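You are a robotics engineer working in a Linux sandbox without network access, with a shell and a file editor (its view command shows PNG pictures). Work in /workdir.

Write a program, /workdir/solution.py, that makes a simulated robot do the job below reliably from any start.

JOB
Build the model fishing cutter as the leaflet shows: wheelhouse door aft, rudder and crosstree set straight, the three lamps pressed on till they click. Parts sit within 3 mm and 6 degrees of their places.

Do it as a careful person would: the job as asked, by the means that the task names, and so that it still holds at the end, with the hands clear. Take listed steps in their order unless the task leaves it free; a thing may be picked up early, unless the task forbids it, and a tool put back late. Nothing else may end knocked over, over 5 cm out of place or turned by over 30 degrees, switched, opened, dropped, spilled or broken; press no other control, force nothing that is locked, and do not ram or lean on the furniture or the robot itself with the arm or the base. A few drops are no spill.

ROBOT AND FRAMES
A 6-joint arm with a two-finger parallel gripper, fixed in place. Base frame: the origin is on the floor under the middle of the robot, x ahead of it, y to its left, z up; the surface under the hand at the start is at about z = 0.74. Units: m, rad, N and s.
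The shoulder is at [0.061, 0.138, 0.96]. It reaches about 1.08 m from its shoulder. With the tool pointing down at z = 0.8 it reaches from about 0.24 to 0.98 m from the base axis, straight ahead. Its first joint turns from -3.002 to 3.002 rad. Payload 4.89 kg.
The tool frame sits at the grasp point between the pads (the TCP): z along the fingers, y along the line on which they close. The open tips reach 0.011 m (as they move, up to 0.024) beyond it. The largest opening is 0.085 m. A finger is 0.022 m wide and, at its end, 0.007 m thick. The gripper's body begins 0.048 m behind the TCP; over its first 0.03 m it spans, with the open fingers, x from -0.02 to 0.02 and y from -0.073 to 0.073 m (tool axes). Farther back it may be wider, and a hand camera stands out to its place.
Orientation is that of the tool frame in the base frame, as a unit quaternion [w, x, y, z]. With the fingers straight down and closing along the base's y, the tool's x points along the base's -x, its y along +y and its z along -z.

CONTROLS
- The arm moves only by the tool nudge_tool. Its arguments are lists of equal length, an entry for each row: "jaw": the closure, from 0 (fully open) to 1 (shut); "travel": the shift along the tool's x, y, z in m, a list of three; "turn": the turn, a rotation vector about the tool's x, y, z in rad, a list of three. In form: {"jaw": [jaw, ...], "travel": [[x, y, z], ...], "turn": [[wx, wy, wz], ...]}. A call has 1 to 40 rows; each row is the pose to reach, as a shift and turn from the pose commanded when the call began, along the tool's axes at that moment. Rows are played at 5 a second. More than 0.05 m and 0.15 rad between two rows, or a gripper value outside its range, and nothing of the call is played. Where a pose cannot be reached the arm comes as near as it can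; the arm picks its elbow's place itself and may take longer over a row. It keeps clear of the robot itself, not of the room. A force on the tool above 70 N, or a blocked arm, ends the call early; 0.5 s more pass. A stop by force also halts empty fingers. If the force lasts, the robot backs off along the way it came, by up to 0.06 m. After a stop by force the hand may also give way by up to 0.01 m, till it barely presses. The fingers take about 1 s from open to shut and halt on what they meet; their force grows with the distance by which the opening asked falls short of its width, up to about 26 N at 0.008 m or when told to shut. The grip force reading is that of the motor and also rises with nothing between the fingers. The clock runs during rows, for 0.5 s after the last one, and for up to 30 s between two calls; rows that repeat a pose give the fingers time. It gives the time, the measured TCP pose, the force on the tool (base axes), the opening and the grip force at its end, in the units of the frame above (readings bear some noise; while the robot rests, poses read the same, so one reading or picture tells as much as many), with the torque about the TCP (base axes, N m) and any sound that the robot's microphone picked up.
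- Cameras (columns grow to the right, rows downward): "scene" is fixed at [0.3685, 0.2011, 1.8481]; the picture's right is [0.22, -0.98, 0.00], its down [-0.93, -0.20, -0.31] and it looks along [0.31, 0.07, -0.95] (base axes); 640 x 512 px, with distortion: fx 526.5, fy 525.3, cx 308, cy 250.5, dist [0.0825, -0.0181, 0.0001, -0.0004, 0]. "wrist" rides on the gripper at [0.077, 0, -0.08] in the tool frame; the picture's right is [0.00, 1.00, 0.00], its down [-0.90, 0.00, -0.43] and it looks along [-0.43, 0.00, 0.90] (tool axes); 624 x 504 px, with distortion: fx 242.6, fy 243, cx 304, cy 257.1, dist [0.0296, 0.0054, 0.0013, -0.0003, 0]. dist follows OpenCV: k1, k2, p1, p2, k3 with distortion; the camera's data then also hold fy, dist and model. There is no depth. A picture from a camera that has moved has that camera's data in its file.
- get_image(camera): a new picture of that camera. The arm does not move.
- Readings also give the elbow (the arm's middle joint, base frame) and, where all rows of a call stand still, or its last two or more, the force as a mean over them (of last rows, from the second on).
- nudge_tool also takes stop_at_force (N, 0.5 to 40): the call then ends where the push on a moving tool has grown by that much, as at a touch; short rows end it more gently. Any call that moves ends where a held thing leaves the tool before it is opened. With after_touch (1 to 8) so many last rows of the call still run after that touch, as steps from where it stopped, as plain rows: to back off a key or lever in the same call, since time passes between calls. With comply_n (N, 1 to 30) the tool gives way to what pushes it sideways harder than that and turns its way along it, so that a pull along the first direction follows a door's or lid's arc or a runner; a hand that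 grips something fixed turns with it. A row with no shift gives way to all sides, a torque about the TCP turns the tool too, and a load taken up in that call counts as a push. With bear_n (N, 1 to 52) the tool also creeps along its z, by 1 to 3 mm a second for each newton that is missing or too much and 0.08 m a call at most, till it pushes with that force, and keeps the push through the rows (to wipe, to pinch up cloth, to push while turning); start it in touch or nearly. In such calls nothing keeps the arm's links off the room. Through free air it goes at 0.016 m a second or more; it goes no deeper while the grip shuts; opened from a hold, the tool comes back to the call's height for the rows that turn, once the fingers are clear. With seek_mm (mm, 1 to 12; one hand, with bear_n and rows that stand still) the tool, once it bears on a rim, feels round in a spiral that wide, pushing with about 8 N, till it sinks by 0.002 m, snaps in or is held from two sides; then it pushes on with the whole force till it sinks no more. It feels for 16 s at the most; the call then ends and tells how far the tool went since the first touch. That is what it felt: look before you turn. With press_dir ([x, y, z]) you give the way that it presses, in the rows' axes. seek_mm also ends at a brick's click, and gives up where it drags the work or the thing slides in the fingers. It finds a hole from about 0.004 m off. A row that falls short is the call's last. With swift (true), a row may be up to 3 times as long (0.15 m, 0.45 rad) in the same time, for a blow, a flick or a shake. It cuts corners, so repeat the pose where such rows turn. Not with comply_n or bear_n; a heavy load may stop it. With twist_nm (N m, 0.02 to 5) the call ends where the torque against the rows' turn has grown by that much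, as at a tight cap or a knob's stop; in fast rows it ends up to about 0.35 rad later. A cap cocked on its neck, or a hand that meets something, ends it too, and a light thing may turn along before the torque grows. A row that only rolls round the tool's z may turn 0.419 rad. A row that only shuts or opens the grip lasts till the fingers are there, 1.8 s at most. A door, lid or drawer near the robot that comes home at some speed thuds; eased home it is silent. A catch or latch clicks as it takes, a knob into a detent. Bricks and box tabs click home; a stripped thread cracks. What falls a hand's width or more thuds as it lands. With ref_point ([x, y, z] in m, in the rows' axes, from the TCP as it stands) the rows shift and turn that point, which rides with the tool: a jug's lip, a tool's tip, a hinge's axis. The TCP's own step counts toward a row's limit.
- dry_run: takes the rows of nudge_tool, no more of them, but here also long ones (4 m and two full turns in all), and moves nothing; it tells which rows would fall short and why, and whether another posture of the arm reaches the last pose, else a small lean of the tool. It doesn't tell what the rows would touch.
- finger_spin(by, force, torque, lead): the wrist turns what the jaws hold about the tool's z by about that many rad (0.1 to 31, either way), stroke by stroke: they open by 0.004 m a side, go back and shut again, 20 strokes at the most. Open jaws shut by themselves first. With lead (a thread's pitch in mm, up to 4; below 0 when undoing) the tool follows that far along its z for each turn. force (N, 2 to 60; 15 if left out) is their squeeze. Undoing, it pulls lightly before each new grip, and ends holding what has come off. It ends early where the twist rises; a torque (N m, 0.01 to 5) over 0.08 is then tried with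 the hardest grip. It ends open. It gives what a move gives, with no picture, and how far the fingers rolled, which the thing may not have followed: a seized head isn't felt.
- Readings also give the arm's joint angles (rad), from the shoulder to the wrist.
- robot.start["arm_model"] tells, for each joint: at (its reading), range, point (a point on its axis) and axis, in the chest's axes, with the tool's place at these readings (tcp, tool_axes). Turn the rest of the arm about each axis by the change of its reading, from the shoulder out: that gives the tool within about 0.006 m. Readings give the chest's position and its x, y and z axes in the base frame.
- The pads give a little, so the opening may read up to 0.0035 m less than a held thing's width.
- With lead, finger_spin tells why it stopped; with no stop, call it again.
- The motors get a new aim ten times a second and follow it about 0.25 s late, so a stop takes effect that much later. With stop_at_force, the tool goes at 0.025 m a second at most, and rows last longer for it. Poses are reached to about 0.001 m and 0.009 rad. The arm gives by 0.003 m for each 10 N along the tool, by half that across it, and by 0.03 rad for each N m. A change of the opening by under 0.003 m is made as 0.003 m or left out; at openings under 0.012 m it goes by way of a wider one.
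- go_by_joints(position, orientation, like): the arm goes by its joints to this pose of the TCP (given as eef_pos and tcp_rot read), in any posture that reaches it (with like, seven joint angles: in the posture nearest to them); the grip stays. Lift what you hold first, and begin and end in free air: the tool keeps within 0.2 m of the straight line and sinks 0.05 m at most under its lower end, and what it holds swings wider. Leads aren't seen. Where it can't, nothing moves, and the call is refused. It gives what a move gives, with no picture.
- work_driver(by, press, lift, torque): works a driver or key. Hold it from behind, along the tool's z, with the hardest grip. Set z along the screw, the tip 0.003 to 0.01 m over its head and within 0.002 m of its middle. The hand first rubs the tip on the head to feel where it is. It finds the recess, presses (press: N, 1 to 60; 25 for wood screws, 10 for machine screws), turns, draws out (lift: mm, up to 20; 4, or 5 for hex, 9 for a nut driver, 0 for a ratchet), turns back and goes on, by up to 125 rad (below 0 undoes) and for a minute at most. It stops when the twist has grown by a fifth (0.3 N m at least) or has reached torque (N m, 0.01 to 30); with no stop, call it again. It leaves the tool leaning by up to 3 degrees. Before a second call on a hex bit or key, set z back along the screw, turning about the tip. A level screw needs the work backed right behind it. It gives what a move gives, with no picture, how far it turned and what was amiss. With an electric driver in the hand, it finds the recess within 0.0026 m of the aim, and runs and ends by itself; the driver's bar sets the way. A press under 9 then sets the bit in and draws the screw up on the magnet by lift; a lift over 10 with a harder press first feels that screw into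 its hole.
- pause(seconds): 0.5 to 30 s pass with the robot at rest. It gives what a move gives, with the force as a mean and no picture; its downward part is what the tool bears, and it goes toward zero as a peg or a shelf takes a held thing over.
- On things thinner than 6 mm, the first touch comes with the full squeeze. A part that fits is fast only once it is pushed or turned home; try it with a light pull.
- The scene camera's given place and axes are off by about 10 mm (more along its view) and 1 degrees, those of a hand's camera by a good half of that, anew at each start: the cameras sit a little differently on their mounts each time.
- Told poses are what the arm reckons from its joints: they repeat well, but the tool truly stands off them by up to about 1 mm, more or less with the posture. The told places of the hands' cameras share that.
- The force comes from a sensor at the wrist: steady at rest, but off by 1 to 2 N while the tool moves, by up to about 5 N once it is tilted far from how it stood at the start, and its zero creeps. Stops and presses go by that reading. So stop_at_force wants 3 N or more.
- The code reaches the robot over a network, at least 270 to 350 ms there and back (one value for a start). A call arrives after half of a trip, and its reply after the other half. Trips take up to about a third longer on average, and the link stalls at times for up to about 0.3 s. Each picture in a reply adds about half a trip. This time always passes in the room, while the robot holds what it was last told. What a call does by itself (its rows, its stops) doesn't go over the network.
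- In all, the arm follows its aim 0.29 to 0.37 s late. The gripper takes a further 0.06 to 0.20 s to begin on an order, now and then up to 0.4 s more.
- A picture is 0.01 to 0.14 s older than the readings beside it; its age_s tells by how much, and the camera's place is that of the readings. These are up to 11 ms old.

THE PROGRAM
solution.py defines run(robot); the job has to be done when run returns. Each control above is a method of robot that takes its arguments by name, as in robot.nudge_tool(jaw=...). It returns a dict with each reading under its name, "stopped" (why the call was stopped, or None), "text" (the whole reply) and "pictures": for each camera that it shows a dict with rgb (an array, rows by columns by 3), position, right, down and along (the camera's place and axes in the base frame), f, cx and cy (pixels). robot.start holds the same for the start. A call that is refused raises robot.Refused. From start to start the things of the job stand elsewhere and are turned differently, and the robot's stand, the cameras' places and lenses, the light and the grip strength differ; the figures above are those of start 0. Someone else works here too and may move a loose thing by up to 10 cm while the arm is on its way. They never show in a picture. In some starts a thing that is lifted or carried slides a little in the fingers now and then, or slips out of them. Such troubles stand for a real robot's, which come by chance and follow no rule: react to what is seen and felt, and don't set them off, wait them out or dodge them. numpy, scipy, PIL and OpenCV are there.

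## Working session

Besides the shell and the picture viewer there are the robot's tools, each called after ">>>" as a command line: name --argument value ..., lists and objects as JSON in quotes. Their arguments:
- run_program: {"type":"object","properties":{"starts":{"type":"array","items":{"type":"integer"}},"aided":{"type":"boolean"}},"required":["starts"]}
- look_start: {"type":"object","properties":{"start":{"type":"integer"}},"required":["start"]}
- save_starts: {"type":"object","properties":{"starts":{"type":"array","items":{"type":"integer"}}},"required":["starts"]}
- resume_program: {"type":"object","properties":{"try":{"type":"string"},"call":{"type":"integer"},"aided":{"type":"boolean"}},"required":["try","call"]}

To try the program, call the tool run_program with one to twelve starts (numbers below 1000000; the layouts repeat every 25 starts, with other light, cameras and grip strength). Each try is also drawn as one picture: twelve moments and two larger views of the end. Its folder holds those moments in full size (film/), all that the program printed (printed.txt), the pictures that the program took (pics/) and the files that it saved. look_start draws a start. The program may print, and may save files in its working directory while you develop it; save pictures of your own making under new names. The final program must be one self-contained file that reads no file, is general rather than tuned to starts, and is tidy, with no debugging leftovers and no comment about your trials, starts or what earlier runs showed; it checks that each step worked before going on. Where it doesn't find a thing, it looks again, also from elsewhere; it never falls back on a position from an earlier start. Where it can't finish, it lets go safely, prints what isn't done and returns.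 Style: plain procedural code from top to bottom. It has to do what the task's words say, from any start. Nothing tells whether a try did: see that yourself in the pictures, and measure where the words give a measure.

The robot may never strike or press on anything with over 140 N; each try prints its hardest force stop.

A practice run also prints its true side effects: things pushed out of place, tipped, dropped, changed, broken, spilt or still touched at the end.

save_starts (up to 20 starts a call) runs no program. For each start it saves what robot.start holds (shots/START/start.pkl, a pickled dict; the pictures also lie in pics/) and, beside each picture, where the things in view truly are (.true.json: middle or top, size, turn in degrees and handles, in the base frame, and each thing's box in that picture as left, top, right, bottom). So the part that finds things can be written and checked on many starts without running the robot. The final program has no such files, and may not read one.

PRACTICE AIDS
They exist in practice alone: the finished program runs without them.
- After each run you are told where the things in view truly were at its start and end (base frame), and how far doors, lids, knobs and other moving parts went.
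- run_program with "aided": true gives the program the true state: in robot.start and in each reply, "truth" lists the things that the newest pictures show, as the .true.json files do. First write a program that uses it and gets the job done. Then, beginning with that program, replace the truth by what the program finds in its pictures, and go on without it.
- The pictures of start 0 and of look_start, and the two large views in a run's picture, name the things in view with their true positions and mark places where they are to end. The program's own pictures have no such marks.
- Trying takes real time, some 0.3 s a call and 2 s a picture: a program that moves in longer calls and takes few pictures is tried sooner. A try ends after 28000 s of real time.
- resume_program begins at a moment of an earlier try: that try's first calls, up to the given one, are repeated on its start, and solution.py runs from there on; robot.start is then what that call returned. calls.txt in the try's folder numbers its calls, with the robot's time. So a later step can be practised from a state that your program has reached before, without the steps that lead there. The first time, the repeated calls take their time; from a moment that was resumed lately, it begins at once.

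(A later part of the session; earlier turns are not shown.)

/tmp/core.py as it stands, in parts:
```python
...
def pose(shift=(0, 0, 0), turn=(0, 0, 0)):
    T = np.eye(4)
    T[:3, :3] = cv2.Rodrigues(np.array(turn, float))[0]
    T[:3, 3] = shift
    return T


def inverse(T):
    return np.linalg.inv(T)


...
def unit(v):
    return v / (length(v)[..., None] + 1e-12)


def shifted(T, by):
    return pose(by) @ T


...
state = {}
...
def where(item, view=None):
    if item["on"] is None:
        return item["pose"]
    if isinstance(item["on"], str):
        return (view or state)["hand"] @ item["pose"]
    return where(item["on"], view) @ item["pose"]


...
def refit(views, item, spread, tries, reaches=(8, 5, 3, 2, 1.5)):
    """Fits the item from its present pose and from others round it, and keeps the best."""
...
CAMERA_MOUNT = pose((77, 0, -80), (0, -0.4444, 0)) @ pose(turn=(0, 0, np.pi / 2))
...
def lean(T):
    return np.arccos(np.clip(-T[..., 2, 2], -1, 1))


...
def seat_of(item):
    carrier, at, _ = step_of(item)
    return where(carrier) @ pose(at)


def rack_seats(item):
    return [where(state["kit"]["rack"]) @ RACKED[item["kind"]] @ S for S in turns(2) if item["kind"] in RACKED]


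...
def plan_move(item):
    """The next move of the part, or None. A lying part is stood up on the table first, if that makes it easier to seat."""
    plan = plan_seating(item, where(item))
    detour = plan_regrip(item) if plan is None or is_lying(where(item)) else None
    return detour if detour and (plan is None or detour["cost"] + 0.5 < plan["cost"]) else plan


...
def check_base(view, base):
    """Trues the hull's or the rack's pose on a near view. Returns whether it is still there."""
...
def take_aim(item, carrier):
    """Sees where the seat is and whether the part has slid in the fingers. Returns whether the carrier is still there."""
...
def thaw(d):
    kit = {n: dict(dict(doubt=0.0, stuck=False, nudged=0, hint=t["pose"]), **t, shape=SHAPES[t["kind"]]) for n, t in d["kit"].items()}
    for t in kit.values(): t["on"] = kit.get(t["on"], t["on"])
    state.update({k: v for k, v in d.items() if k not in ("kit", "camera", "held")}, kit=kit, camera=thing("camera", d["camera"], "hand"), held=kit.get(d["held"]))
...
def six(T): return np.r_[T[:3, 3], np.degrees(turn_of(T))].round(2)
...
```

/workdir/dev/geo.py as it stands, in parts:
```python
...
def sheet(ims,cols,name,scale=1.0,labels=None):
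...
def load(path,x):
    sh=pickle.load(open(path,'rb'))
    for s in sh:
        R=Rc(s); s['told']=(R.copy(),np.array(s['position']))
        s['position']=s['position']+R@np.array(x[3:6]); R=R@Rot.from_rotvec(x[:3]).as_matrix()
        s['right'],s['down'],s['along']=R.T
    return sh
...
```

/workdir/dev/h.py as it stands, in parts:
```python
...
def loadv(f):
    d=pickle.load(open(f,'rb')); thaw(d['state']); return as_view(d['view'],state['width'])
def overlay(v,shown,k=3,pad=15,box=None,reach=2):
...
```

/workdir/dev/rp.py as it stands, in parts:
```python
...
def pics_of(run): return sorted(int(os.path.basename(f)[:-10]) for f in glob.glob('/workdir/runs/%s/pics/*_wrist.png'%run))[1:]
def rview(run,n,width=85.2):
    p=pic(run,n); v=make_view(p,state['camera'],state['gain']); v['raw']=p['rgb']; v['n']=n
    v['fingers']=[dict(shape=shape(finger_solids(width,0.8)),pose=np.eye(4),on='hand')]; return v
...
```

View /workdir/v/a.png

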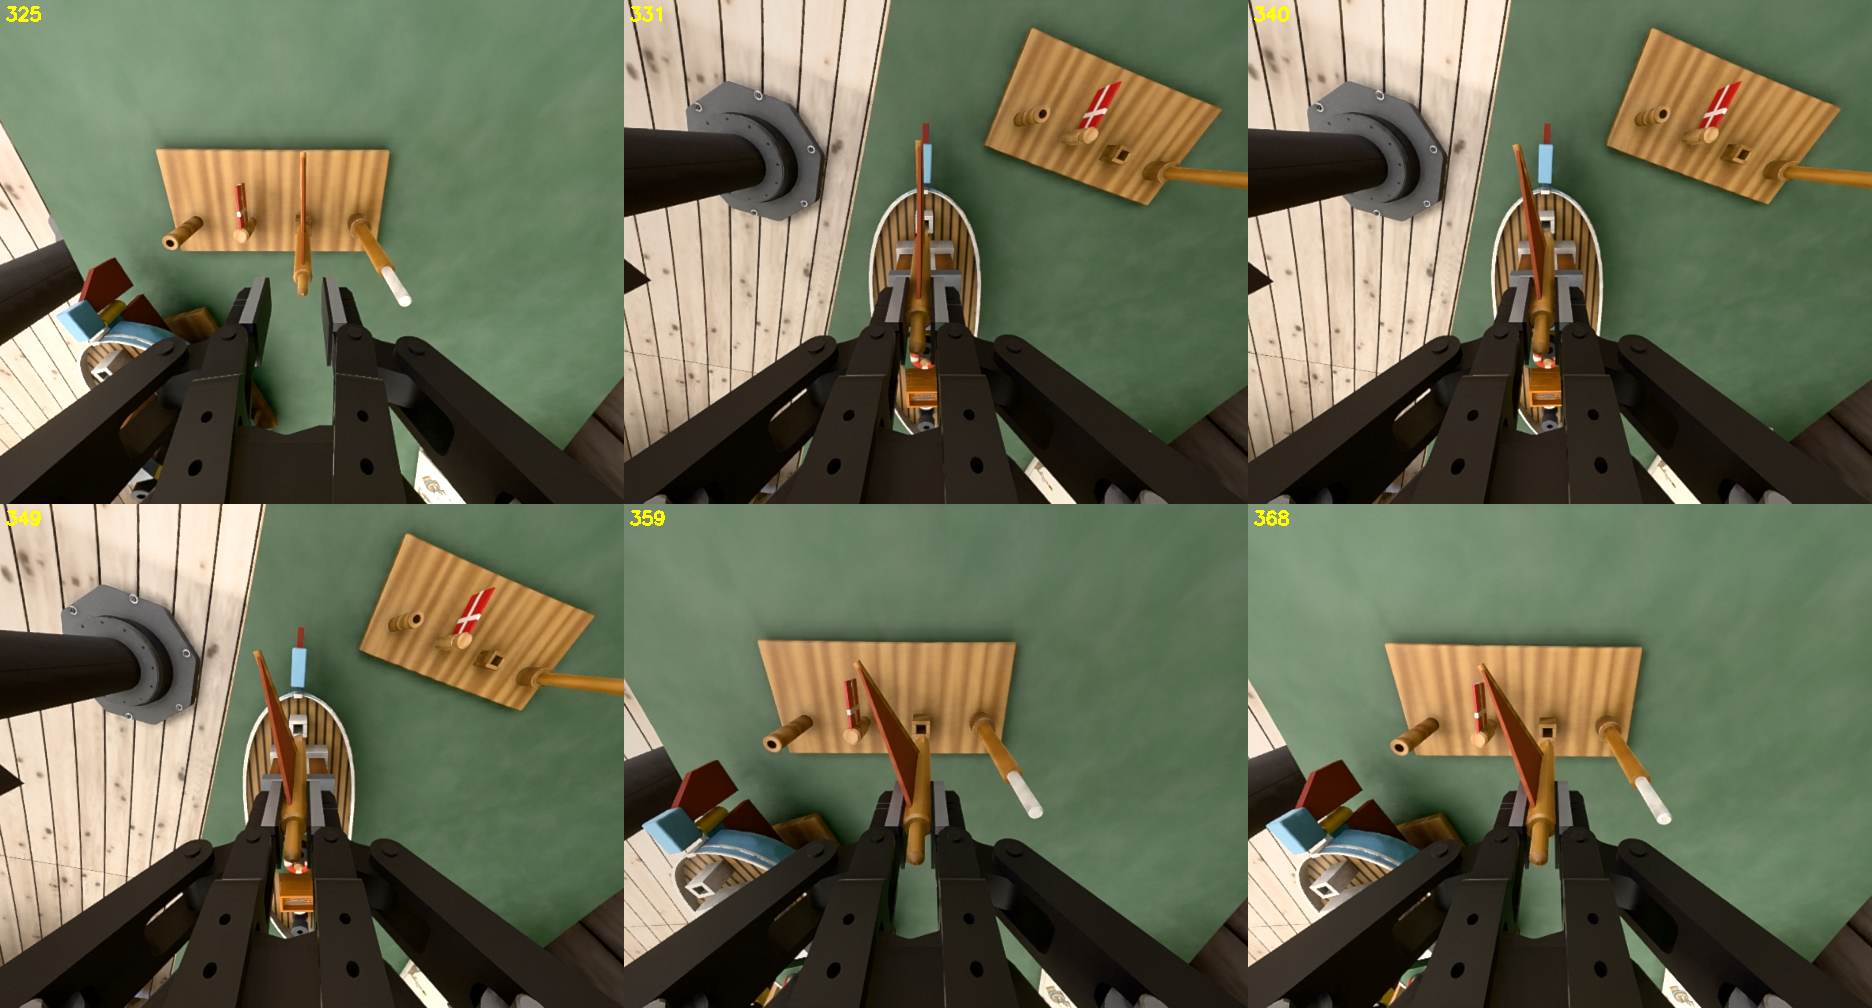

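```bash
cd /workdir/dev; cat rp.py; cat geo.py | head -60; grep -n "mizzen" p1_models.py; sed -n '/def mizzen/,/^def /p' p1_models.py
```

```text
exec(open('h.py').read())
from PIL import Image
def pic(run,n):
    d=json.load(open('/workdir/runs/%s/pics/%03d_wrist.json'%(run,n))); d['rgb']=np.array(Image.open('/workdir/runs/%s/pics/%03d_wrist.png'%(run,n)).convert('RGB')); return d
def pics_of(run): return sorted(int(os.path.basename(f)[:-10]) for f in glob.glob('/workdir/runs/%s/pics/*_wrist.png'%run))[1:]
def rview(run,n,width=85.2):
    p=pic(run,n); v=make_view(p,state['camera'],state['gain']); v['raw']=p['rgb']; v['n']=n
    v['fingers']=[dict(shape=shape(finger_solids(width,0.8)),pose=np.eye(4),on='hand')]; return v
def replay_survey(run):
    global look, go
    s=int(run.split('start')[1]); ns=iter(pics_of(run))
    class R: start=pickle.load(open('/workdir/shots/%d/start.pkl'%s,'rb'))
    def look():
        v=rview(run,next(ns)); state['hand']=v['hand']; return v
    def go(*a,**k): return True
    begin(R); survey(); pickle.dump(frozen(),open('/tmp/state%d.pkl'%s,'wb'))
if __name__=='__main__' and 'rp.py' in sys.argv[0]:
    for run in sys.argv[1:]: replay_survey(run); print(run,{k:six(where(t))[[0,1,5]] for k,t in state['kit'].items()})
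import numpy as np, cv2, pickle, json
np.set_printoptions(precision=4, suppress=True, linewidth=200)
def Kd(p): return np.array([[p['f'],0,p['cx']],[0,p['fy'],p['cy']],[0,0,1.]]), np.array(p['dist'],float)
def Rc(p):
    R=np.array([p['right'],p['down'],p['along']],float).T
    u,s,v=np.linalg.svd(R); return u@v
def ray(p,uv):
    K,d=Kd(p); x=cv2.undistortPoints(np.array(uv,float).reshape(-1,1,2),K,d).reshape(-1,2)
    r=np.c_[x,np.ones(len(x))]@Rc(p).T
    return r/np.linalg.norm(r,axis=1)[:,None]
def onz(p,uv,z):
    r=ray(p,uv); c=np.array(p['position']); return c+r*((z-c[2])/r[:,2])[:,None]
def proj(p,X):
    K,d=Kd(p); Y=(np.array(X,float).reshape(-1,3)-p['position'])@Rc(p)
    return cv2.projectPoints(Y,np.zeros(3),np.zeros(3),K,d)[0].reshape(-1,2)
def sheet(ims,cols,name,scale=1.0,labels=None):
    out=[]
    for i,a in enumerate(ims):
        a=cv2.resize(a,None,fx=scale,fy=scale,interpolation=cv2.INTER_CUBIC if scale>1 else cv2.INTER_AREA).copy()
        if labels is not None: cv2.putText(a,str(labels[i]),(5,20),0,0.6,(255,255,0),2)
        out.append(a)
    h=max(a.shape[0] for a in out); w=max(a.shape[1] for a in out)
    out=[cv2.copyMakeBorder(a,0,h-a.shape[0],0,w-a.shape[1],0) for a in out]
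    while len(out)%cols: out.append(np.zeros_like(out[0]))
    cv2.imwrite('/workdir/v/'+name,np.vstack([np.hstack(out[i:i+cols]) for i in range(0,len(out),cols)])[:,:,::-1])
from scipy.spatial.transform import Rotation as Rot
def load(path,x):
    sh=pickle.load(open(path,'rb'))
    for s in sh:
        R=Rc(s); s['told']=(R.copy(),np.array(s['position']))
        s['position']=s['position']+R@np.array(x[3:6]); R=R@Rot.from_rotvec(x[:3]).as_matrix()
        s['right'],s['down'],s['along']=R.T
    return sh
def frame(x,y,z,yaw):
    return Rot.from_euler('z',yaw,degrees=True).as_matrix(),np.array([x,y,z])
def rect(s,F,axis,val,a,b,k=5,grid=10):
    """plane axis=val (mm) in frame F; a,b ranges in mm; k px per mm"""
    A=np.arange(a[0],a[1],1/k); B=np.arange(b[1],b[0],-1/k)
    AA,BB=np.meshgrid(A,B); V=np.full_like(AA,val)
    P={'z':(AA,BB,V),'y':(AA,V,BB),'x':(V,AA,BB)}[axis]
    X=np.stack(P,-1).reshape(-1,3)/1000@F[0].T+F[1]
    K,d=Kd(s); Y=(X-s['position'])@Rc(s); x=Y[:,0]/Y[:,2]; y=Y[:,1]/Y[:,2]; r=x*x+y*y; g=1+d[0]*r+d[1]*r*r
    u=(x*g+2*d[2]*x*y+d[3]*(r+2*x*x))*K[0,0]+K[0,2]; v=(y*g+d[2]*(r+2*y*y)+2*d[3]*x*y)*K[1,1]+K[1,2]
    im=cv2.remap(s['rgb'],u.reshape(AA.shape).astype('f4'),v.reshape(AA.shape).astype('f4'),cv2.INTER_CUBIC)
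    o=im.copy()
    for t in range(int(np.ceil(a[0]/grid)*grid),int(a[1]),grid):
        c=int(round((t-a[0])*k)); cv2.line(o,(c,0),(c,o.shape[0]),(0,0,255),1); cv2.putText(im,str(t),(c+2,im.shape[0]-4),0,0.4,(255,0,255),1); cv2.putText(o,str(t),(c+2,im.shape[0]-4),0,0.4,(255,0,255),1)
    for t in range(int(np.ceil(b[0]/grid)*grid),int(b[1]),grid):
        c=int(round((b[1]-t)*k)); cv2.line(o,(0,c),(o.shape[1],c),(0,0,255),1); cv2.putText(im,str(t),(2,c-2),0,0.4,(255,0,255),1); cv2.putText(o,str(t),(2,c-2),0,0.4,(255,0,255),1)
    return cv2.addWeighted(im,0.7,o,0.3,0)
X11=[0.0009,0.006,0.0104,-0.00138,0.00016,0.01732]
94:    "mizzen mast": shape([slab(0, 4, 4, 0, 22, TEAK), rod(0, 0, 5.8, 22, 119.3, TEAK), rod(0, 0, 2.9, 119.3, 135.5, TEAK),
113:RACKED = {"main mast": pose((0, 0, 12)), "mizzen mast": pose((0, -57, 12), (0, -0.025, 0)),
123:         ("mizzen mast", "hull", (-154.5, 0, 82), 22), ("main mast", "hull", (95.5, 0, 82), 22),
124:         ("flag", "mizzen mast", (0, 0, 119.3), 16.5), ("crosstree", "hull", (95.5, 0, 187), 35),
```

```bash
cd /workdir/dev; cat p1_models.py; cat p9_dev.py; cat mk.py
```

```text
# ---------------------------------------------------------------- the kit: x forward, y to port, z up from a part's foot

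CLOTH = (108, 138, 112)
WHITE, WOOD, TEAK, DECK = (300, 300, 300), (265, 210, 150), (235, 180, 95), (215, 171, 116)
BRASS, RED, ORANGE, GLASS = (235, 195, 70), (275, 105, 85), (250, 168, 85), (195, 220, 228)
BLACK, GREY, IRON, STEEL, SKY = (12, 10, 8), (80, 74, 62), (85, 88, 88), (130, 137, 143), (182, 245, 285)
RAIL = [(-182.7, 0, 91.2), (-176, 21.6, 90.5), (-155, 41.3, 89.6), (-110, 57.3, 88.3), (-50, 62.9, 87), (10, 63.2, 87),
        (70, 59.1, 88.8), (120, 47.3, 92.2), (165, 26.4, 96.4), (194, 1.0, 100.9)]


def hull_body():
    mirrored = [(x, -y, z) for x, y, z in RAIL[:0:-1]] + RAIL
    spline = CubicSpline(np.arange(len(mirrored)), mirrored)
    t = np.linspace(0, len(mirrored) - 1, 55)
    outer = spline(t)
    inner = outer + 3.5 * unit(np.cross(spline(t, 1), (0, 0, 1)))
    solids = []
    for i in range(len(t) - 1):
        top, along = np.array([outer[i], outer[i + 1], inner[i], inner[i + 1]]), unit(spline(t[i], 1))
        marks = [edge(p - along, p + along) for p in (outer[i], inner[i])]
        solids.append(solid(np.vstack([top, top * (0.98, 0.98, 0) + (0, 0, 81)]), WHITE, marks))
    side = outer[len(t) // 2:]
    for a, b in zip(side[:-3:3], side[3::3]):
        rim = np.array([(p[0] * 0.98, s * p[1] * 0.98, 82) for p in (a, b) for s in (1, -1)])
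        solids.append(solid(np.vstack([rim, rim - (0, 0, 1)]), DECK, []))
        solids.append(solid(np.vstack([rim - (0, 0, 0.5), rim * (0.95, 0.8, 0.4)]), VAGUE))
    solids += [slab(0, 132, 52, 0, 10, VAGUE), slab(0, 80, 36, 10, 40, VAGUE), block(-188, 172, -4, 4, 16, 70, VAGUE),
               block(186, 200, -4, 4, 60, 108, VAGUE), block(-186, -177, -4, 4, 60, 94, VAGUE)]
    return solids + tray(5.5, 24.1, 27.1, 4.3, 82, 93.8, WHITE) + tray(55.5, 14, 24, 3, 82, 88.7, (204, 157, 100)) + [
        slab(5.5, 19.8, 22.8, 82, 82.5, (53, 43, 34)),
        rod(95.5, 0, 10.6, 82, 103.8, WHITE), bore(95.5, 0, 6, 103.8, GREY),
        slab(-154.5, 8.1, 8.1, 82, 103.8, WHITE), slab(-154.5, 4.25, 4.25, 103.7, 103.85, GREY),
        rod(139.5, 0, 4, 82, 96.5, WOOD), rod(-193.3, 0, 6.6, 48.5, 76, BRASS), bore(-193.3, 0, 3.2, 76),
        rod(-101.5, 16, 3, 82, 161.5, WOOD), rod(-101.5, -16, 3, 82, 161.5, WOOD)]


def deck_seams():
    ends = [(-172, 180), (-172, 172), (-168, 160), (-160, 145), (-148, 125), (-128, 100)]
    return [block(*ends[abs(k)], 8.87 * k - 1.15, 8.87 * k + 1.15, 81.9, 82.03, (134, 101, 64)) for k in range(-5, 6)]


def lamp_shape(colour):
    return shape([rod(0, 0, 7, 0.1, 10.4, BRASS), rod(0, 0, 7.3, 10.4, 21.2, colour), cone(7.3, 21.2, 23.7, colour),
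                  bore(0, 0, 3.4, 0.1, (75, 35, 5))])


def lifebuoy_shape():
    solids = []
    for i in range(12):
        ends = [pose(turn=(0, 0, (i + k) * np.pi / 6)) for k in (-0.5, 0.5)]
        section = [(11.9 + 5.4 * np.cos(a), 0, 5 + 5 * np.sin(a)) for a in np.arange(8) * np.pi / 4]
        a, b = (carry(T, (12, 0, 5)) for T in ends)
        marks = [edge(a, b, 5.7), edge(a, b, -5.7), edge(*(carry(ends[0], (r, 0, 9.7)) for r in (9.5, 13.5)))]
        solids.append(solid(np.vstack([carry(T, section) for T in ends]), WHITE if i % 3 == 0 else RED, marks))
    return shape(solids)


def dowel_holes(x, z, colour):
    return [bore(x, y, 3.5, z, colour) for y in (-16, 16)]


def leaflet_shape():
    return shape([plate([(1, 2.5), (3.5, 3.2), (-45, 87.3), (-48, 86.3)], 210, (315, 308, 302)),
                  plate([(-45, 87.3), (-48, 86.3), (-148, 265), (-153, 262)], 210, VAGUE),
                  plate([(-4, 0), (-154, 255), (-186, 0)], 208, VAGUE)])


SHAPES = {
    "camera": shape([slab(0, 5, 5, -5, 5, VAGUE)]),
    "plain hull": shape(hull_body()), "hull": shape(hull_body() + deck_seams()),
    "rack": shape([block(-69.6, 34.6, -194.7, 24, 0, 12, (195, 145, 85)), rod(0, 0, 10.5, 12, 33.6, (180, 135, 65)),
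                   block(-8, 8, -65, -49, 12, 33.6, (180, 135, 65)), rod(0, -112.7, 5.5, 12, 26, (180, 135, 65)),
                   rod(0, -169.7, 6.5, 12, 71, (180, 135, 65))]),
    "leaflet": leaflet_shape(),
    "casing": shape([slab(0, 50, 28, 0, 20, WHITE), rod(32, 0, 4, 20, 38.6, WOOD)] + dowel_holes(-20, 20, GREY)),
    "wheelhouse": shape([slab(0, 23.8, 24.7, 0, 40.2, (190, 140, 95)), block(-24.2, -23, -9.2, 9.2, 2.5, 37, WHITE)]
                        + [block(x - 6.2, x + 6.2, -25.1, 25.1, 21.3, 35.8, GLASS) for x in (0, 15)]
                        + [block(23, 24.2, y - 6.2, y + 6.2, 21.3, 35.8, GLASS) for y in (-15.5, 0, 15.5)]
                        + dowel_holes(0, 40.2, (45, 15, 0))),
    "roof": shape([slab(0, 28, 29, 0, 8.5, (175, 180, 192))] + dowel_holes(0, 8.5, BLACK) + dowel_holes(0, 0, BLACK)),
    "funnel": shape([rod(0, 0, 9.85, 0, 28.4, IRON), rod(0, 0, 9.85, 28.4, 38.8, (235, 208, 85)),
                     rod(0, 0, 9.85, 38.8, 48, IRON), bore(0, 0, 4.35, 48, BLACK)]),
    "hatch": shape([slab(0, 19.3, 22.3, 0, 7.5, VAGUE), slab(0, 25, 28, 7.5, 15.5, (83, 136, 97)), rod(0, 0, 5.5, 15.5, 30.3, WOOD)]),
    "box": shape([slab(0, 10.5, 20.5, 0, 4.3, (190, 115, 45)), slab(0, 14, 24, 4.3, 16, ORANGE), slab(0, 7, 18, 16, 17, VAGUE)]
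                 + tray(0, 14, 24, 3.1, 16, 23, ORANGE)),
    "capstan": shape([rod(0, 0, 11.7, 0.2, 16, IRON), rod(0, 0, 11.9, 16, 25, STEEL), bore(0, 0, 4.2, 25, BLACK),
                      rod(0, 0, 11.7, 0, 0.2, STEEL), bore(0, 0, 4.2, 0, BLACK)]),
    "crosstree": shape([slab(0, 7.1, 34, 0, 8.7, WHITE), bore(0, 0, 3.8, 8.7, GREY), bore(0, 0, 3.8, 0, GREY)]),
    "lifebuoy": lifebuoy_shape(),
    "red lamp": lamp_shape((262, 88, 70)), "green lamp": lamp_shape((65, 210, 108)),
    "yellow lamp": lamp_shape((292, 264, 118)),
    "main mast": shape([rod(0, 0, 5.6, 0, 105.4, TEAK), rod(0, 0, 3.5, 105.4, 139.4, (330, 330, 330))]),
    "mizzen mast": shape([slab(0, 4, 4, 0, 22, TEAK), rod(0, 0, 5.8, 22, 119.3, TEAK), rod(0, 0, 2.9, 119.3, 135.5, TEAK),
                          plate([(-5, 48.2), (-66.6, 54.3), (-5, 114.2)], 0.8, (245, 145, 98)),
                          plate([(-5, 44.8), (-69.4, 50.6), (-69.4, 54.6), (-5, 48.8)], 2, WOOD)]),
    "flag": shape([rod(0, 0, 7, 0, 30.7, WOOD), block(-42.5, -6.5, -1, 1, 4, 31, RED),
                   block(-42.7, -6.5, -1.2, 1.2, 15, 20.1, WHITE), block(-22.2, -17.6, -1.25, 1.25, 3.7, 31.3, WHITE)]),
    "rudder": shape([block(-26.3, 4.5, -5.8, 5.8, 0, 19.3, SKY), rod(0, 0, 2.8, -22, 0, VAGUE),
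                     plate([(-9.6, 0), (-26.3, 0), (-45.8, -26), (-45.8, -54.3), (-9.6, -54.3)], 3, (140, 80, 55))]),
}


def turns(n, height=None):
    """The poses that look alike: n turns about z and, with a height, the same upside down."""
    alike = [pose(turn=(0, 0, 2 * np.pi * k / n)) for k in range(n)]
    return alike + ([T @ pose((0, 0, height), (np.pi, 0, 0)) for T in alike] if height else [])


ALIKE = {kind: turns(1) for kind in SHAPES}
ALIKE.update({kind: turns(24) for kind in ("funnel", "capstan", "main mast", "red lamp", "green lamp", "yellow lamp")})
ALIKE.update(roof=turns(2, 8.5), hatch=turns(2), box=turns(2), crosstree=turns(2, 8.7), lifebuoy=turns(24, 10))
RACKED = {"main mast": pose((0, 0, 12)), "mizzen mast": pose((0, -57, 12), (0, -0.025, 0)),
          "flag": pose((0, -112.8, 26), (0, -0.044, 0)), "rudder": pose((0, -169.7, 71), (0, -0.045, 0))}

# The leaflet's order: part, what carries it, its place on that, and how far it slides onto its pin or into its socket.
STEPS = [("casing", "hull", (-81.5, 0, 82), 80), ("rudder", "hull", (-193.3, 0, 76), 24),
         ("wheelhouse", "hull", (-101.5, 0, 102), 60), ("funnel", "casing", (32, 0, 20), 20),
         ("roof", "hull", (-101.5, 0, 142.2), 20),
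         ("green lamp", "hull", (-101.5, -16, 151.8), 10), ("red lamp", "hull", (-101.5, 16, 151.8), 10),
         ("hatch", "hull", (5.5, 0, 86.3), 7.5), ("box", "hull", (55.5, 0, 84.4), 4.3), ("capstan", "hull", (139.5, 0, 82), 16),
         ("upper box", "box", (0, 0, 18.7), 4.3), ("lifebuoy", "hatch", (0, 0, 16.5), 14.5),
         ("mizzen mast", "hull", (-154.5, 0, 82), 22), ("main mast", "hull", (95.5, 0, 82), 22),
         ("flag", "mizzen mast", (0, 0, 119.3), 16.5), ("crosstree", "hull", (95.5, 0, 187), 35),
         ("yellow lamp", "hull", (95.5, 0, 211.3), 10.5)]

# DEV ------------------------------------------------------------
import pickle, time, os
np.set_printoptions(precision=2, suppress=True, linewidth=220)
DEV = dict(calls=0, t=0, notes=[], file=None, t0=time.time())
RESUME = None
def log(*a):
    if DEV["file"] is None: DEV["file"] = open("log.txt", "w")
    print("%4d %4.0f" % (DEV["calls"], DEV["t"]), *a, file=DEV["file"], flush=True)
    if str(a[0]).startswith("!!"): DEV["notes"].append(" ".join(map(str, (DEV["calls"],) + a)))
def log_play(reply, end, n, options):
    DEV["t"] = reply["time"]
    log("   play", n, {k: v for k, v in options.items() if k != "press_dir"} or "", (state["hand"][:3, 3] - end[:3, 3]).round(1), np.round(reply["ft_force"], 1), round(state["width"], 1), reply["stopped"] or "",
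        [l for l in reply["text"].splitlines() if "heard" in l] or "", reply.get("heard") or "")
def log_plan(item, plan, direct):
    log("  plan", direct, plan and (round(plan["cost"], 2), plan["width"], "lean", np.degrees([lean(where(item) @ plan["hand"]), lean(plan["end"] @ plan["hand"])]).round(), six(where(item))), "cpu", round(time.time() - DEV["t0"]))
def keep(view, picture):
    view["n"] = DEV["calls"]; view["raw"] = picture["rgb"]
    pickle.dump(dict(view={k: view[k] for k in ("raw", "hand", "lens", "dist")}, state=frozen(), truth=DEV.get("truth")), open("v%04d.pkl" % view["n"], "wb"))
def frozen():
    names = {id(t): n for n, t in state["kit"].items()}
    d = {k: v for k, v in state.items() if k not in ("robot", "kit", "camera", "held")}
    d["camera"] = state["camera"]["pose"]; d["held"] = names.get(id(state["held"]))
    d["kit"] = {n: dict({k: v for k, v in t.items() if k not in ("shape", "on")}, on=names.get(id(t["on"]), t["on"])) for n, t in state["kit"].items()}
    return d
def thaw(d):
    kit = {n: dict(dict(doubt=0.0, stuck=False, nudged=0, hint=t["pose"]), **t, shape=SHAPES[t["kind"]]) for n, t in d["kit"].items()}
    for t in kit.values(): t["on"] = kit.get(t["on"], t["on"])
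    state.update({k: v for k, v in d.items() if k not in ("kit", "camera", "held")}, kit=kit, camera=thing("camera", d["camera"], "hand"), held=kit.get(d["held"]))
def snapshot(item):
    pickle.dump(dict(state=frozen(), name=[n for n, t in state["kit"].items() if t is item][0], calls=DEV["calls"]), open("s%04d.pkl" % DEV["calls"], "wb"))
def restore():
    if RESUME is None: return False
    d = pickle.loads(RESUME); thaw(d["state"]); DEV["calls"] = d["calls"]; note(state["robot"].start)
    return True
def draw(view, shown, name, k=2):
    im = cv2.resize(view["raw"], None, fx=k, fy=k, interpolation=cv2.INTER_CUBIC).copy()
    for t in shown:
        e = outline(view, t, known()); o, w = snap(view, e, 2)
        for p, a, b in zip(e["uv"], o, w):
            q = (p + 0.5) * k - 0.5
            cv2.circle(im, (int(q[0] * 8), int(q[1] * 8)), 7, (0, 0, 255) if (b > 0 and abs(a) < 1) else (255, 0, 255), -1, cv2.LINE_AA, 3)
    cv2.imwrite("o%04d_%s_%s.jpg" % (view["n"], name, shown[0]["kind"].replace(" ", "_")), im[:, :, ::-1])
def six(T): return np.r_[T[:3, 3], np.degrees(turn_of(T))].round(2)
class counting:
    def __init__(self, robot): self.robot = robot
    def __getattr__(self, name):
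        a = getattr(self.robot, name)
        if name in ("nudge_tool", "get_image", "pause", "go_by_joints", "dry_run"):
            DEV["calls"] += 1
            def call(**k):
                r = a(**k); DEV["truth"] = r.get("truth"); return r
            return call
        return a
def report():
    print("; ".join(DEV["notes"])[-900:]); print("calls", DEV["calls"], "sim", round(DEV["t"]), "real", round(time.time() - DEV["t0"]))
    pickle.dump(frozen(), open("end.pkl", "wb"))
import sys,re
P=['p0_head.py','p1_models.py','p2_see.py','p3_arm.py','p5_find.py','p6_survey.py','p4_plan.py','p7_build.py']
src='\n'.join(open('/workdir/dev/'+f).read() for f in P)
if 'final' in sys.argv:
    out=[]
    for l in src.splitlines():
        if l.endswith('# DEV'): continue
        if l.endswith('# DEDENT'): l=l[4:-10]
        out.append(l)
    src='\n'.join(out)+'\n'
    for a,b in (("share = refit([view], carrier,","refit([view], carrier,"),("for attempt in range(18)","for _ in range(18)"),("except Mishap as mishap:","except Mishap:"),
                ("sideways, height, tilt, twist = off_seat(item)\n            if not","sideways, height, tilt, _ = off_seat(item)\n            if not"),
                ("def wrap(angle):\n    return (angle + np.pi) % (2 * np.pi) - np.pi\n\n\n","")):
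        assert a in src, a
        src=src.replace(a,b)
    src=re.sub(r"\n{4,}","\n\n\n",src)
else:
    src+=open('/workdir/dev/p9_dev.py').read()
    if len(sys.argv)>1 and sys.argv[1].endswith('.pkl'): src+='RESUME = %r\n'%open(sys.argv[1],'rb').read()
if __name__=='__main__': open('/workdir/solution.py','w').write(src); compile(src,'s','exec'); print(len(src.splitlines()),'lines')
```

```bash
cd /workdir/runs; for r in 02[89]_* 03[01]_*; do [ -f $r/log.txt ] && { echo "== $r"; awk '/hover mizzen/{p=1} p&&/hover|lowered|sought/{print} /confirm mizzen/{if(p){print; exit}}' $r/log.txt | cut -c1-150; }; done
```

```text
== 028_start16
== 029_start17
 274  816   hover mizzen mast 0.63 [-0.2  0.  -0.1] [-0.05  0.32  0.05]
 276  821   lowered [ 0.04 -0.08 19.95]
 277  825   sought [ 0.09  0.35 -0.54]
 280  829   confirm mizzen mast 0.63 [-0.15  0.25  0.6  -0.01 -0.97  0.19]
== 029_start18
 267  856   hover mizzen mast 0.71 [-0.3  0.4  0.1] [ 0.16 -0.54  0.22]
 269  862   lowered [ 0.17  0.35 19.71]
 270  882   sought [ 0.18  0.96 -2.39]
 273  887   confirm mizzen mast 0.57 [-0.76  0.43  0.03  0.47 -0.39  0.52]
== 029_start19
 288  972   hover mizzen mast 0.6 [ 0.5  0.1 -0.1] [0.39 0.33 0.32]
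 290  978   lowered [ 0.1   0.39 19.47]
 291  982   sought [-0.88 -0.46 -1.13]
 294  987   confirm mizzen mast 0.56 [ 0.09  0.49  0.48  0.2  -1.42  0.19]
== 029_start20
 250  775   hover mizzen mast 0.66 [-0.3  0.1  0. ] [-0.15 -0.29  0.16]
 252  781   lowered [ 0.14 -0.15 19.57]
 253  785   sought [ 0.14 -0.05 -0.73]
 256  789   confirm mizzen mast 0.52 [ 0.5   0.8   0.5   0.34 -1.06 -0.89]
== 029_start21
 298  946   hover mizzen mast 0.59 [-0.1 -0.  -0. ] [ 0.42 -0.29  0.02]
 300  953   lowered [-0.16 -0.09 19.6 ]
 301  972   sought [ 0.32  0.36 -1.8 ]
 304  976   confirm mizzen mast 0.57 [ 0.47  0.09  0.7  -0.08 -1.26 -0.27]
== 029_start22
 299  953   hover mizzen mast 0.65 [0.9 0.1 0.2] [-0.1  -0.07  0.15]
 301  958   lowered [-0.05 -0.14 20.71]
 302  977   sought [ 0.72  0.91 -0.99]
 305  982   confirm mizzen mast 0.6 [-0.16  0.29  0.21  0.11 -0.37  0.09]
== 029_start23
 244  743   hover mizzen mast 0.64 [-0.1 -0.   0.1] [-0.11 -0.57 -0.06]
 246  752   lowered [ 0.66 -0.17 -0.66]
 249  756   confirm mizzen mast 0.58 [-0.23  1.07  0.31  0.51 -0.45  0.42]
== 029_start24
 267  804   hover mizzen mast 0.53 [ 0.6 -0.4 -0.2] [ 0.13  0.63 -0.57]
 269  813   lowered [0.2  0.34 0.78]
 272  817   confirm mizzen mast 0.57 [ 0.32  0.31  0.69  0.08 -1.72  0.2 ]
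== 030_start16
== 031_start75
 270  831   hover mizzen mast 0.69 [ 0.   0.1 -0. ] [-0.06  0.29  0.14]
 272  836   lowered [ 0.13 -0.08 19.86]
 273  856   sought [ 0.42  0.46 -1.65]
 276  860   confirm mizzen mast 0.57 [-0.26  0.83 -0.12  0.69 -0.    0.03]
== 031_start76
 264  840   hover mizzen mast 0.69 [0.4 0.  0.2] [-0.08 -0.19  0.11]
 266  846   lowered [ 0.29 -0.28 19.8 ]
 267  850   sought [-0.7  -0.17 -1.09]
 270  855   confirm mizzen mast 0.61 [ 0.35  0.35  0.56  0.14 -1.24  0.15]
== 031_start77
 245  787   hover mizzen mast 0.51 [0.4 0.2 0. ] [ 0.11 -0.1   0.14]
 247  793   lowered [-0.42 -0.41 19.66]
 248  797   sought [-0.47  0.47 -0.93]
 251  802   confirm mizzen mast 0.49 [ 0.3   0.22  0.63  0.24 -1.33  0.22]
== 031_start78
 263  796   hover mizzen mast 0.68 [0. 0. 0.] [-0.09 -0.01  0.11]
 265  801   lowered [ 0.73  0.48 19.81]
 266  820   sought [ 1.53  0.05 -2.59]
 269  825   confirm mizzen mast 0.64 [-0.12  0.18  0.36 -1.   -0.23  2.08]
== 031_start79
 248  774   hover mizzen mast 0.66 [ 0.2  0.  -0.1] [0.02 0.06 0.11]
 250  783   lowered [ 0.28  0.06 -0.72]
 253  787   confirm mizzen mast 0.66 [-0.02  0.16  0.65  0.05 -0.99 -0.45]
== 031_start80
 312 1058   hover mizzen mast 0.5 [-0.2 -0.1 -0.1] [ 0.16 -0.23  0.05]
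 314 1068   lowered [-0.2  -0.01 -0.32]
 317 1072   confirm mizzen mast 0.56 [ 0.52  0.54  0.88  0.19 -1.78  0.22]
== 031_start81
 278  872   hover mizzen mast 0.7 [-0.4  0.8 -0.3] [ 0.11 -0.07  0.71]
 280  878   lowered [ 0.25 -0.08 20.57]
 281  897   sought [ 1.25  0.18 -0.73]
 284  902   confirm mizzen mast 0.68 [-0.04  0.21  0.43 -0.41 -0.7   0.44]
== 031_start82
 241  727   hover mizzen mast 0.74 [ 0.3  0.1 -0. ] [ 0.15  0.44 -0.03]
 243  733   lowered [-0.04 -0.29 20.72]
 244  750   sought [ 0.88  0.41 18.83]
 245  752   lowered [ 1.54  1.06 18.92]
 246  770   sought [ 0.66  1.32 16.43]
 247  771   lowered [ 0.73  1.38 16.33]
 250  774   hover mizzen mast 0.33 [-1.  -0.  -0.3] [ 0.45  0.45 -0.16]
 252  781   lowered [ 0.8  -0.15 16.91]
 253  799   sought [ 0.49  1.5  15.31]
 254  800   lowered [ 1.25  2.37 15.3 ]
 255  818   sought [-0.03  2.9  13.32]
 256  819   lowered [ 0.31  3.11 13.31]
 259  823   hover mizzen mast 0.3 [0.3 0.2 0. ] [0.17 0.04 0.08]
 261  830   lowered [ 0.44 -0.14 13.14]
 262  847   sought [ 0.22 -0.03 11.83]
 263  849   lowered [ 0.39 -0.56 11.94]
 264  866   sought [ 0.07 -0.35  9.84]
 265  868   lowered [ 0.04 -0.72  9.93]
 268  872   confirm mizzen mast 0.21 [ 0.65  8.16  0.17 -2.3   1.73 16.97]
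== 031_start83
 268  873   hover mizzen mast 0.7 [-0.1  0.1  0. ] [-0.03 -0.68  0.24]
 270  879   lowered [-0.21 -0.08 19.9 ]
 271  898   sought [ 0.5   0.37 -2.7 ]
 274  902   confirm mizzen mast 0.59 [-0.26 -0.01  0.22  0.14 -0.6  -0.14]
== 031_start84
 262  836   hover mizzen mast 0.59 [-0.1  0.1 -0.1] [-0.    0.05  0.44]
 264  841   lowered [ 0.14 -0.04 20.  ]
 265  860   sought [ 0.85 -0.21 -1.4 ]
 268  865   confirm mizzen mast 0.6 [-0.23  0.53  0.15 -0.3  -0.27  0.51]
== 031_start85
 283  929   hover mizzen mast 0.67 [-0.2  0.2 -0. ] [-0.13 -0.54  0.38]
 285  938   lowered [-0.09  0.12 -0.47]
 288  942   confirm mizzen mast 0.66 [ 0.1   0.33  0.69  0.14 -0.98  0.42]
== 031_start86
 259  835   hover mizzen mast 0.7 [ 0.2  0.2 -0. ] [ 0.35 -0.22 -0.03]
 261  844   lowered [-0.14  0.2  -0.8 ]
 264  848   confirm mizzen mast 0.65 [ 0.5   0.49  0.55  0.13 -1.68  0.39]
```

```bash
cd /workdir/dev; cat h.py; cat > t63.py <<'E'
exec(open('rp.py').read())
run='032_start95'
thaw(pickle.load(open('/tmp/st95.pkl','rb')))
calls=[int(l.split()[0]) for l in open('/workdir/runs/%s/calls.txt'%run) if 'get_image' in l]
m=dict(zip(calls,pics_of(run))); K=state['kit']; H=K['hull']
it=K['mizzen mast']; v=rview(run,m[325],26.6); state['hand']=v['hand']; state['width']=26.6
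print('cam',six(inverse(CAMERA_MOUNT)@state['camera']['pose']))
print('mast',six(where(it)),'rack',six(where(K['rack'])),'hand',six(v['hand']), 'lean',np.degrees(lean(v['hand'])))
print(six(inverse(v['hand'])@where(it)))
plan=plan_move(it); print(plan['cost'],six(plan['hand']),six(where(it)@plan['hand']), six(inverse(plan['hand'])))
ims=[overlay(v,[it,K['rack']],3,25)]
state['hold']=inverse(plan['hand']); state['held']=it; it['on']='hand'
for c in (331,340,349,359):
    v=rview(run,m[c],11.3); state['hand']=v['hand']; state['width']=11.3
    it['pose']=state['hold']
    def look(): return v
    def draw(*a,**k): pass
    take_aim(it,H if c<355 else K['rack'])
    goal=seat_of(it) if c<355 else rack_seats(it)[0]
    print(c,'in hand',six(inverse(state['hold'])@it['pose']),'to seat',six(inverse(goal)@where(it)))
    ims.append(overlay(v,[it,H if c<355 else K['rack']],3,25))
sheet(ims,5,'a.png')
E
python t63.py
```

```text
import os
os.environ['OMP_NUM_THREADS']='1'; os.environ['OPENBLAS_NUM_THREADS']='1'
import pickle, sys, time, json, glob
_a=sys.argv; sys.argv=['x']; sys.path.insert(0,'/workdir/dev'); import mk; sys.argv=_a
open('/tmp/core.py','w').write(mk.src)
exec(compile(mk.src,'/tmp/core.py','exec'))
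cv2.setNumThreads(1)
from geo import sheet
def log(*a):
    if VERBOSE or not str(a[0]).startswith('   '): print(*a,flush=True)
VERBOSE=bool(os.environ.get('V'))
NAMES={'cutter hull':'hull','engine casing':'casing','wheelhouse':'wheelhouse','wheelhouse roof':'roof','funnel':'funnel','fish hatch':'hatch','lifebuoy':'lifebuoy','fish box':'box','capstan':'capstan','main mast':'main mast','crosstree':'crosstree','mizzen mast':'mizzen mast','danish flag':'flag','rudder':'rudder','red side lamp':'red lamp','green side lamp':'green lamp'}
def as_view(v,width=85.2):
    return dict(raw=v['raw'],rgb=np.float32(v['raw'])*state['gain'],hand=v['hand'],lens=v['lens'],dist=v['dist'],camera=state['camera'],fingers=[dict(shape=shape(finger_solids(width,0.8)),pose=np.eye(4),on='hand')])
def loadv(f):
    d=pickle.load(open(f,'rb')); thaw(d['state']); return as_view(d['view'],state['width'])
def overlay(v,shown,k=3,pad=15,box=None,reach=2):
    E=[outline(v,t,all_but(known(),*shown)+shown) for t in shown]
    uv=np.vstack([e['uv'] for e in E]+[np.zeros((0,2))])
    if box is None:
        if len(uv)==0: uv=np.array([[100,100.]])
        lo=np.maximum(uv.min(0)-pad,0).astype(int); hi=(uv.max(0)+pad).astype(int)
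    else: lo,hi=np.array(box[:2]),np.array(box[2:])
    im=cv2.resize(v['raw'][lo[1]:hi[1],lo[0]:hi[0]],None,fx=k,fy=k,interpolation=cv2.INTER_CUBIC).copy()
    for e in E:
        o,w=snap(v,e,reach)
        for p,a,b in zip(e['uv'],o,w):
            q=(p-lo+0.5)*k-0.5
            cv2.circle(im,(int(q[0]*8),int(q[1]*8)),8,(0,0,255) if (b>0 and abs(a)<1) else (255,0,255),-1,cv2.LINE_AA,3)
    return im
NAMES['masthead lamp']='yellow lamp'
def bbox_mid(t):
    c=t['shape']['corners']; return (c.min(0)+c.max(0))/2
def truth_of(d,t,view=None):
    m=carry(where(t,view),bbox_mid(t))
    c=[u for u in d['truth'] or [] if NAMES.get(u['name'])==t['kind']]
    if not c: return None
    u=min(c,key=lambda u:length(np.array(u['centre'])*1000-m)); return np.array(u['centre'])*1000-m,u
cam [ 5.   11.83 -1.69  0.17 -0.11  0.12]
mast [ 787.53 -335.64  750.93   -0.28   -1.12 -135.45] rack [ 825.23 -376.82  739.3    -0.     -0.   -135.44] hand [ 791.7  -324.57  915.91  166.     68.45   -1.6 ] lean 1.111225868423291
[  -7.56    4.87  165.16    0.45 -179.42    1.12]
0.7214196667489956 [ -0.    0.  115.4   0.  180.    0. ] [ 787.27 -333.83  866.31  165.76   67.89   -0.34] [  -0.    -0.   115.4   -0.  -180.    -0. ]
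  base hull 0.89 [-0.48 -0.1   0.1   0.    0.   -0.03]
  hover mizzen mast 0.55 [0.4 0.1 0. ] [ 0.3   0.03 -0.25]
331 in hand [-0.47 -0.14 -0.06 -0.3   0.03  0.25] to seat [-0.55 -0.91 31.99  0.15 -0.04  0.21]
  base hull 0.74 [ 0.19  0.08  0.12  0.    0.   -0.05]
  hover mizzen mast 0.25 [ 0.5 -0.2  0.1] [ 0.44 -0.1   0.41]
340 in hand [-0.36 -0.97  0.01 -0.44 -0.1  -0.41] to seat [-1.07  0.34 32.85  0.27 -0.32 -0.65]
  base hull 0.79 [-0.14  0.03  0.13  0.    0.   -0.01]
  hover mizzen mast 0.24 [-0.2  0.1 -0. ] [0.43 0.12 0.48]
349 in hand [ 0.03 -0.71 -0.03 -0.43  0.12 -0.48] to seat [-0.35  0.28 31.9   0.07  0.18 -0.17]
  base rack 0.84 [-0.28  0.44 -0.39  0.    0.    0.08]
  hover mizzen mast 0.27 [-0.6 -0.  -0.2] [0.47 0.07 0.24]
359 in hand [ 0.55 -0.7   0.18 -0.47  0.07 -0.24] to seat [ 0.72  0.95 32.   -0.23 -0.09  0.12]
```

```bash
cd /workdir/dev; cat > t64.py <<'E'
exec(open('rp.py').read())
def table(v,it,hold):
    up=unit(v['hand'][2,:3]*(1,0,1)); out=[]; t0=time.time()
    for slid in (2.5,0,-2.5,-5,-7.5,-10,-12.5):
        row=[]
        for spin in np.arange(-6,7)*0.1:
            it['pose']=shifted(hold,-slid*up)@pose(turn=(0,0,spin))
            s=refit([v],it,np.array([1.0,0.3,0.6,0.01,0.02,0.04]),1,(4,3,2,1.5)); row.append(s); out.append((s,it['pose']))
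        print('%5.1f'%slid,np.round(row,2))
    s,it['pose']=max(out,key=lambda b:b[0]); print('best',round(s,2),six(inverse(hold)@it['pose']),'t',round(time.time()-t0,1))
run='032_start95'
thaw(pickle.load(open('/tmp/st95.pkl','rb')))
calls=[int(l.split()[0]) for l in open('/workdir/runs/%s/calls.txt'%run) if 'get_image' in l]
m=dict(zip(calls,pics_of(run))); K=state['kit']; H=K['hull']; it=K['mizzen mast']
hold=inverse(pose((0,0,115.4),(0,np.pi,0))); state['held']=it; it['on']='hand'; ims=[]
for c in (331,340,349,359,368):
    v=rview(run,m[c],11.3); state['hand']=v['hand']; it['pose']=hold; check_base(v,H if c<355 else K['rack']); print(c)
    table(v,it,hold); ims.append(overlay(v,[it],3,25))
for c in (241,250,259):
    v=loadv('/workdir/runs/031_start82/v%04d.pkl'%c); it=state['held']; print(c,six(state['hold']))
    table(v,it,state['hold']); ims.append(overlay(v,[it],3,25))
sheet(ims,8,'a.png')
E
python t64.py
```

```text
  base hull 0.89 [-0.48 -0.1   0.1   0.    0.   -0.03]
331
  2.5 [0.26 0.27 0.28 0.23 0.26 0.29 0.55 0.29 0.24 0.26 0.25 0.27 0.24]
  0.0 [0.25 0.27 0.31 0.24 0.32 0.31 0.56 0.28 0.25 0.26 0.26 0.3  0.25]
 -2.5 [0.24 0.22 0.29 0.25 0.28 0.29 0.57 0.27 0.25 0.28 0.25 0.24 0.22]
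 -5.0 [0.23 0.27 0.27 0.26 0.31 0.36 0.53 0.29 0.27 0.25 0.3  0.22 0.25]
 -7.5 [0.24 0.26 0.23 0.2  0.32 0.35 0.52 0.26 0.25 0.26 0.23 0.23 0.2 ]
-10.0 [0.15 0.15 0.17 0.21 0.25 0.27 0.5  0.23 0.21 0.19 0.21 0.23 0.15]
-12.5 [0.1  0.19 0.18 0.21 0.19 0.26 0.52 0.22 0.21 0.2  0.22 0.2  0.19]
best 0.57 [-0.78 -0.12  2.31 -0.32  0.48  0.22] t 5.2
  base hull 0.74 [ 0.19  0.08  0.12  0.    0.   -0.05]
340
  2.5 [0.21 0.16 0.19 0.18 0.2  0.36 0.25 0.36 0.42 0.34 0.23 0.15 0.17]
  0.0 [0.2  0.18 0.19 0.19 0.21 0.37 0.26 0.36 0.54 0.35 0.27 0.17 0.16]
 -2.5 [0.16 0.15 0.2  0.18 0.16 0.37 0.25 0.33 0.52 0.35 0.24 0.16 0.13]
 -5.0 [0.18 0.21 0.21 0.21 0.2  0.38 0.24 0.31 0.54 0.32 0.24 0.2  0.17]
 -7.5 [0.14 0.16 0.16 0.17 0.18 0.35 0.23 0.31 0.56 0.3  0.21 0.22 0.16]
-10.0 [0.12 0.17 0.14 0.16 0.15 0.32 0.21 0.29 0.48 0.27 0.25 0.2  0.14]
-12.5 [0.12 0.17 0.15 0.18 0.17 0.36 0.22 0.29 0.47 0.25 0.22 0.15 0.13]
best 0.56 [ 1.19 -0.23  7.88 -0.6  -1.04 12.22] t 5.2
  base hull 0.79 [-0.14  0.03  0.13  0.    0.   -0.01]
349
  2.5 [0.13 0.12 0.13 0.16 0.16 0.34 0.23 0.31 0.31 0.5  0.33 0.19 0.17]
  0.0 [0.21 0.16 0.18 0.21 0.21 0.38 0.25 0.37 0.34 0.5  0.34 0.21 0.2 ]
 -2.5 [0.16 0.14 0.16 0.19 0.18 0.37 0.25 0.32 0.31 0.49 0.31 0.22 0.16]
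 -5.0 [0.15 0.15 0.17 0.17 0.18 0.3  0.22 0.3  0.32 0.49 0.28 0.22 0.13]
 -7.5 [0.21 0.18 0.18 0.2  0.22 0.34 0.27 0.21 0.32 0.51 0.29 0.26 0.15]
-10.0 [0.16 0.12 0.14 0.17 0.19 0.31 0.21 0.32 0.31 0.45 0.26 0.21 0.15]
-12.5 [0.15 0.14 0.15 0.17 0.2  0.3  0.2  0.28 0.27 0.43 0.21 0.24 0.25]
best 0.51 [ 2.1   0.06  7.74 -0.53 -1.3  17.62] t 5.4
  base rack 0.84 [-0.28  0.44 -0.39  0.    0.    0.08]
359
  2.5 [0.22 0.22 0.2  0.26 0.25 0.18 0.23 0.17 0.26 0.24 0.28 0.32 0.43]
  0.0 [0.2  0.19 0.19 0.25 0.24 0.19 0.24 0.2  0.22 0.25 0.28 0.45 0.42]
 -2.5 [0.23 0.21 0.19 0.22 0.23 0.23 0.3  0.26 0.26 0.26 0.29 0.44 0.36]
 -5.0 [0.15 0.17 0.18 0.19 0.2  0.22 0.27 0.2  0.25 0.24 0.3  0.43 0.35]
 -7.5 [0.21 0.17 0.18 0.21 0.21 0.25 0.31 0.25 0.26 0.26 0.26 0.49 0.3 ]
-10.0 [0.2  0.15 0.17 0.21 0.22 0.26 0.29 0.22 0.24 0.23 0.23 0.5  0.28]
-12.5 [0.18 0.16 0.17 0.17 0.18 0.24 0.27 0.16 0.24 0.24 0.27 0.46 0.31]
best 0.5 [ 2.79 -0.2  10.33 -0.75 -1.54 29.16] t 2.1
  base rack 0.82 [ 4.04  0.67  0.36  0.    0.   -0.23]
368
  2.5 [0.2  0.21 0.2  0.21 0.31 0.32 0.22 0.26 0.21 0.23 0.26 0.28 0.46]
  0.0 [0.22 0.22 0.24 0.19 0.33 0.31 0.21 0.26 0.22 0.24 0.25 0.23 0.46]
 -2.5 [0.21 0.27 0.24 0.27 0.33 0.38 0.29 0.3  0.26 0.25 0.24 0.41 0.42]
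 -5.0 [0.2  0.21 0.21 0.2  0.29 0.34 0.27 0.27 0.24 0.23 0.19 0.39 0.29]
 -7.5 [0.2  0.21 0.19 0.23 0.24 0.32 0.24 0.25 0.24 0.23 0.22 0.41 0.31]
-10.0 [0.21 0.19 0.19 0.22 0.21 0.34 0.25 0.24 0.23 0.22 0.23 0.44 0.25]
-12.5 [0.16 0.17 0.19 0.21 0.24 0.33 0.27 0.21 0.21 0.2  0.23 0.4  0.27]
best 0.46 [ 1.71 -0.77 -0.29 -0.18 -0.24 31.82] t 2.2
241 [  -0.19   -0.    115.13   -0.   -180.     -0.  ]
  2.5 [0.27 0.27 0.22 0.25 0.3  0.35 0.69 0.33 0.32 0.3  0.28 0.25 0.23]
  0.0 [0.26 0.27 0.26 0.29 0.31 0.38 0.72 0.32 0.35 0.31 0.28 0.26 0.25]
 -2.5 [0.25 0.27 0.26 0.24 0.28 0.35 0.68 0.3  0.3  0.3  0.27 0.2  0.26]
 -5.0 [0.27 0.28 0.26 0.26 0.31 0.31 0.67 0.32 0.3  0.31 0.27 0.23 0.26]
 -7.5 [0.25 0.24 0.25 0.24 0.32 0.27 0.63 0.31 0.26 0.28 0.25 0.25 0.24]
-10.0 [0.26 0.26 0.26 0.24 0.31 0.33 0.63 0.31 0.3  0.28 0.29 0.23 0.25]
-12.5 [0.23 0.23 0.26 0.23 0.29 0.29 0.62 0.29 0.25 0.26 0.21 0.22 0.23]
best 0.72 [-0.6  -0.02 -0.1  -0.14  0.27  0.03] t 5.8
250 [  -0.19   -0.    115.13   -0.   -180.     -0.  ]
  2.5 [0.14 0.17 0.2  0.22 0.2  0.2  0.32 0.34 0.31 0.47 0.24 0.2  0.17]
  0.0 [0.2  0.19 0.19 0.22 0.2  0.2  0.34 0.32 0.36 0.51 0.26 0.22 0.2 ]
 -2.5 [0.25 0.21 0.22 0.22 0.21 0.23 0.33 0.34 0.4  0.51 0.3  0.24 0.23]
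 -5.0 [0.22 0.22 0.21 0.18 0.22 0.24 0.28 0.28 0.39 0.37 0.25 0.21 0.21]
 -7.5 [0.24 0.22 0.19 0.21 0.22 0.19 0.27 0.3  0.42 0.37 0.27 0.21 0.22]
-10.0 [0.24 0.23 0.2  0.22 0.21 0.23 0.29 0.34 0.43 0.39 0.3  0.25 0.25]
-12.5 [0.22 0.24 0.23 0.2  0.21 0.24 0.27 0.26 0.44 0.33 0.3  0.22 0.2 ]
best 0.51 [ 0.62 -0.01  0.04 -0.14  0.09 15.91] t 5.9
259 [  -0.19   -0.    115.13   -0.   -180.     -0.  ]
  2.5 [0.16 0.18 0.17 0.18 0.18 0.19 0.29 0.36 0.38 0.37 0.2  0.19 0.15]
  0.0 [0.16 0.17 0.18 0.2  0.18 0.18 0.3  0.35 0.35 0.36 0.2  0.17 0.16]
 -2.5 [0.18 0.2  0.21 0.2  0.21 0.21 0.31 0.35 0.38 0.34 0.23 0.2  0.17]
 -5.0 [0.21 0.19 0.22 0.2  0.2  0.23 0.31 0.33 0.37 0.34 0.26 0.23 0.2 ]
 -7.5 [0.21 0.22 0.2  0.21 0.23 0.21 0.3  0.31 0.4  0.33 0.24 0.2  0.19]
-10.0 [0.21 0.21 0.2  0.21 0.2  0.22 0.31 0.32 0.39 0.32 0.23 0.21 0.22]
-12.5 [0.22 0.21 0.2  0.21 0.19 0.2  0.29 0.33 0.38 0.31 0.21 0.19 0.2 ]
best 0.4 [ 1.03  0.18  7.96  0.04 -0.36 12.18] t 6.1
```

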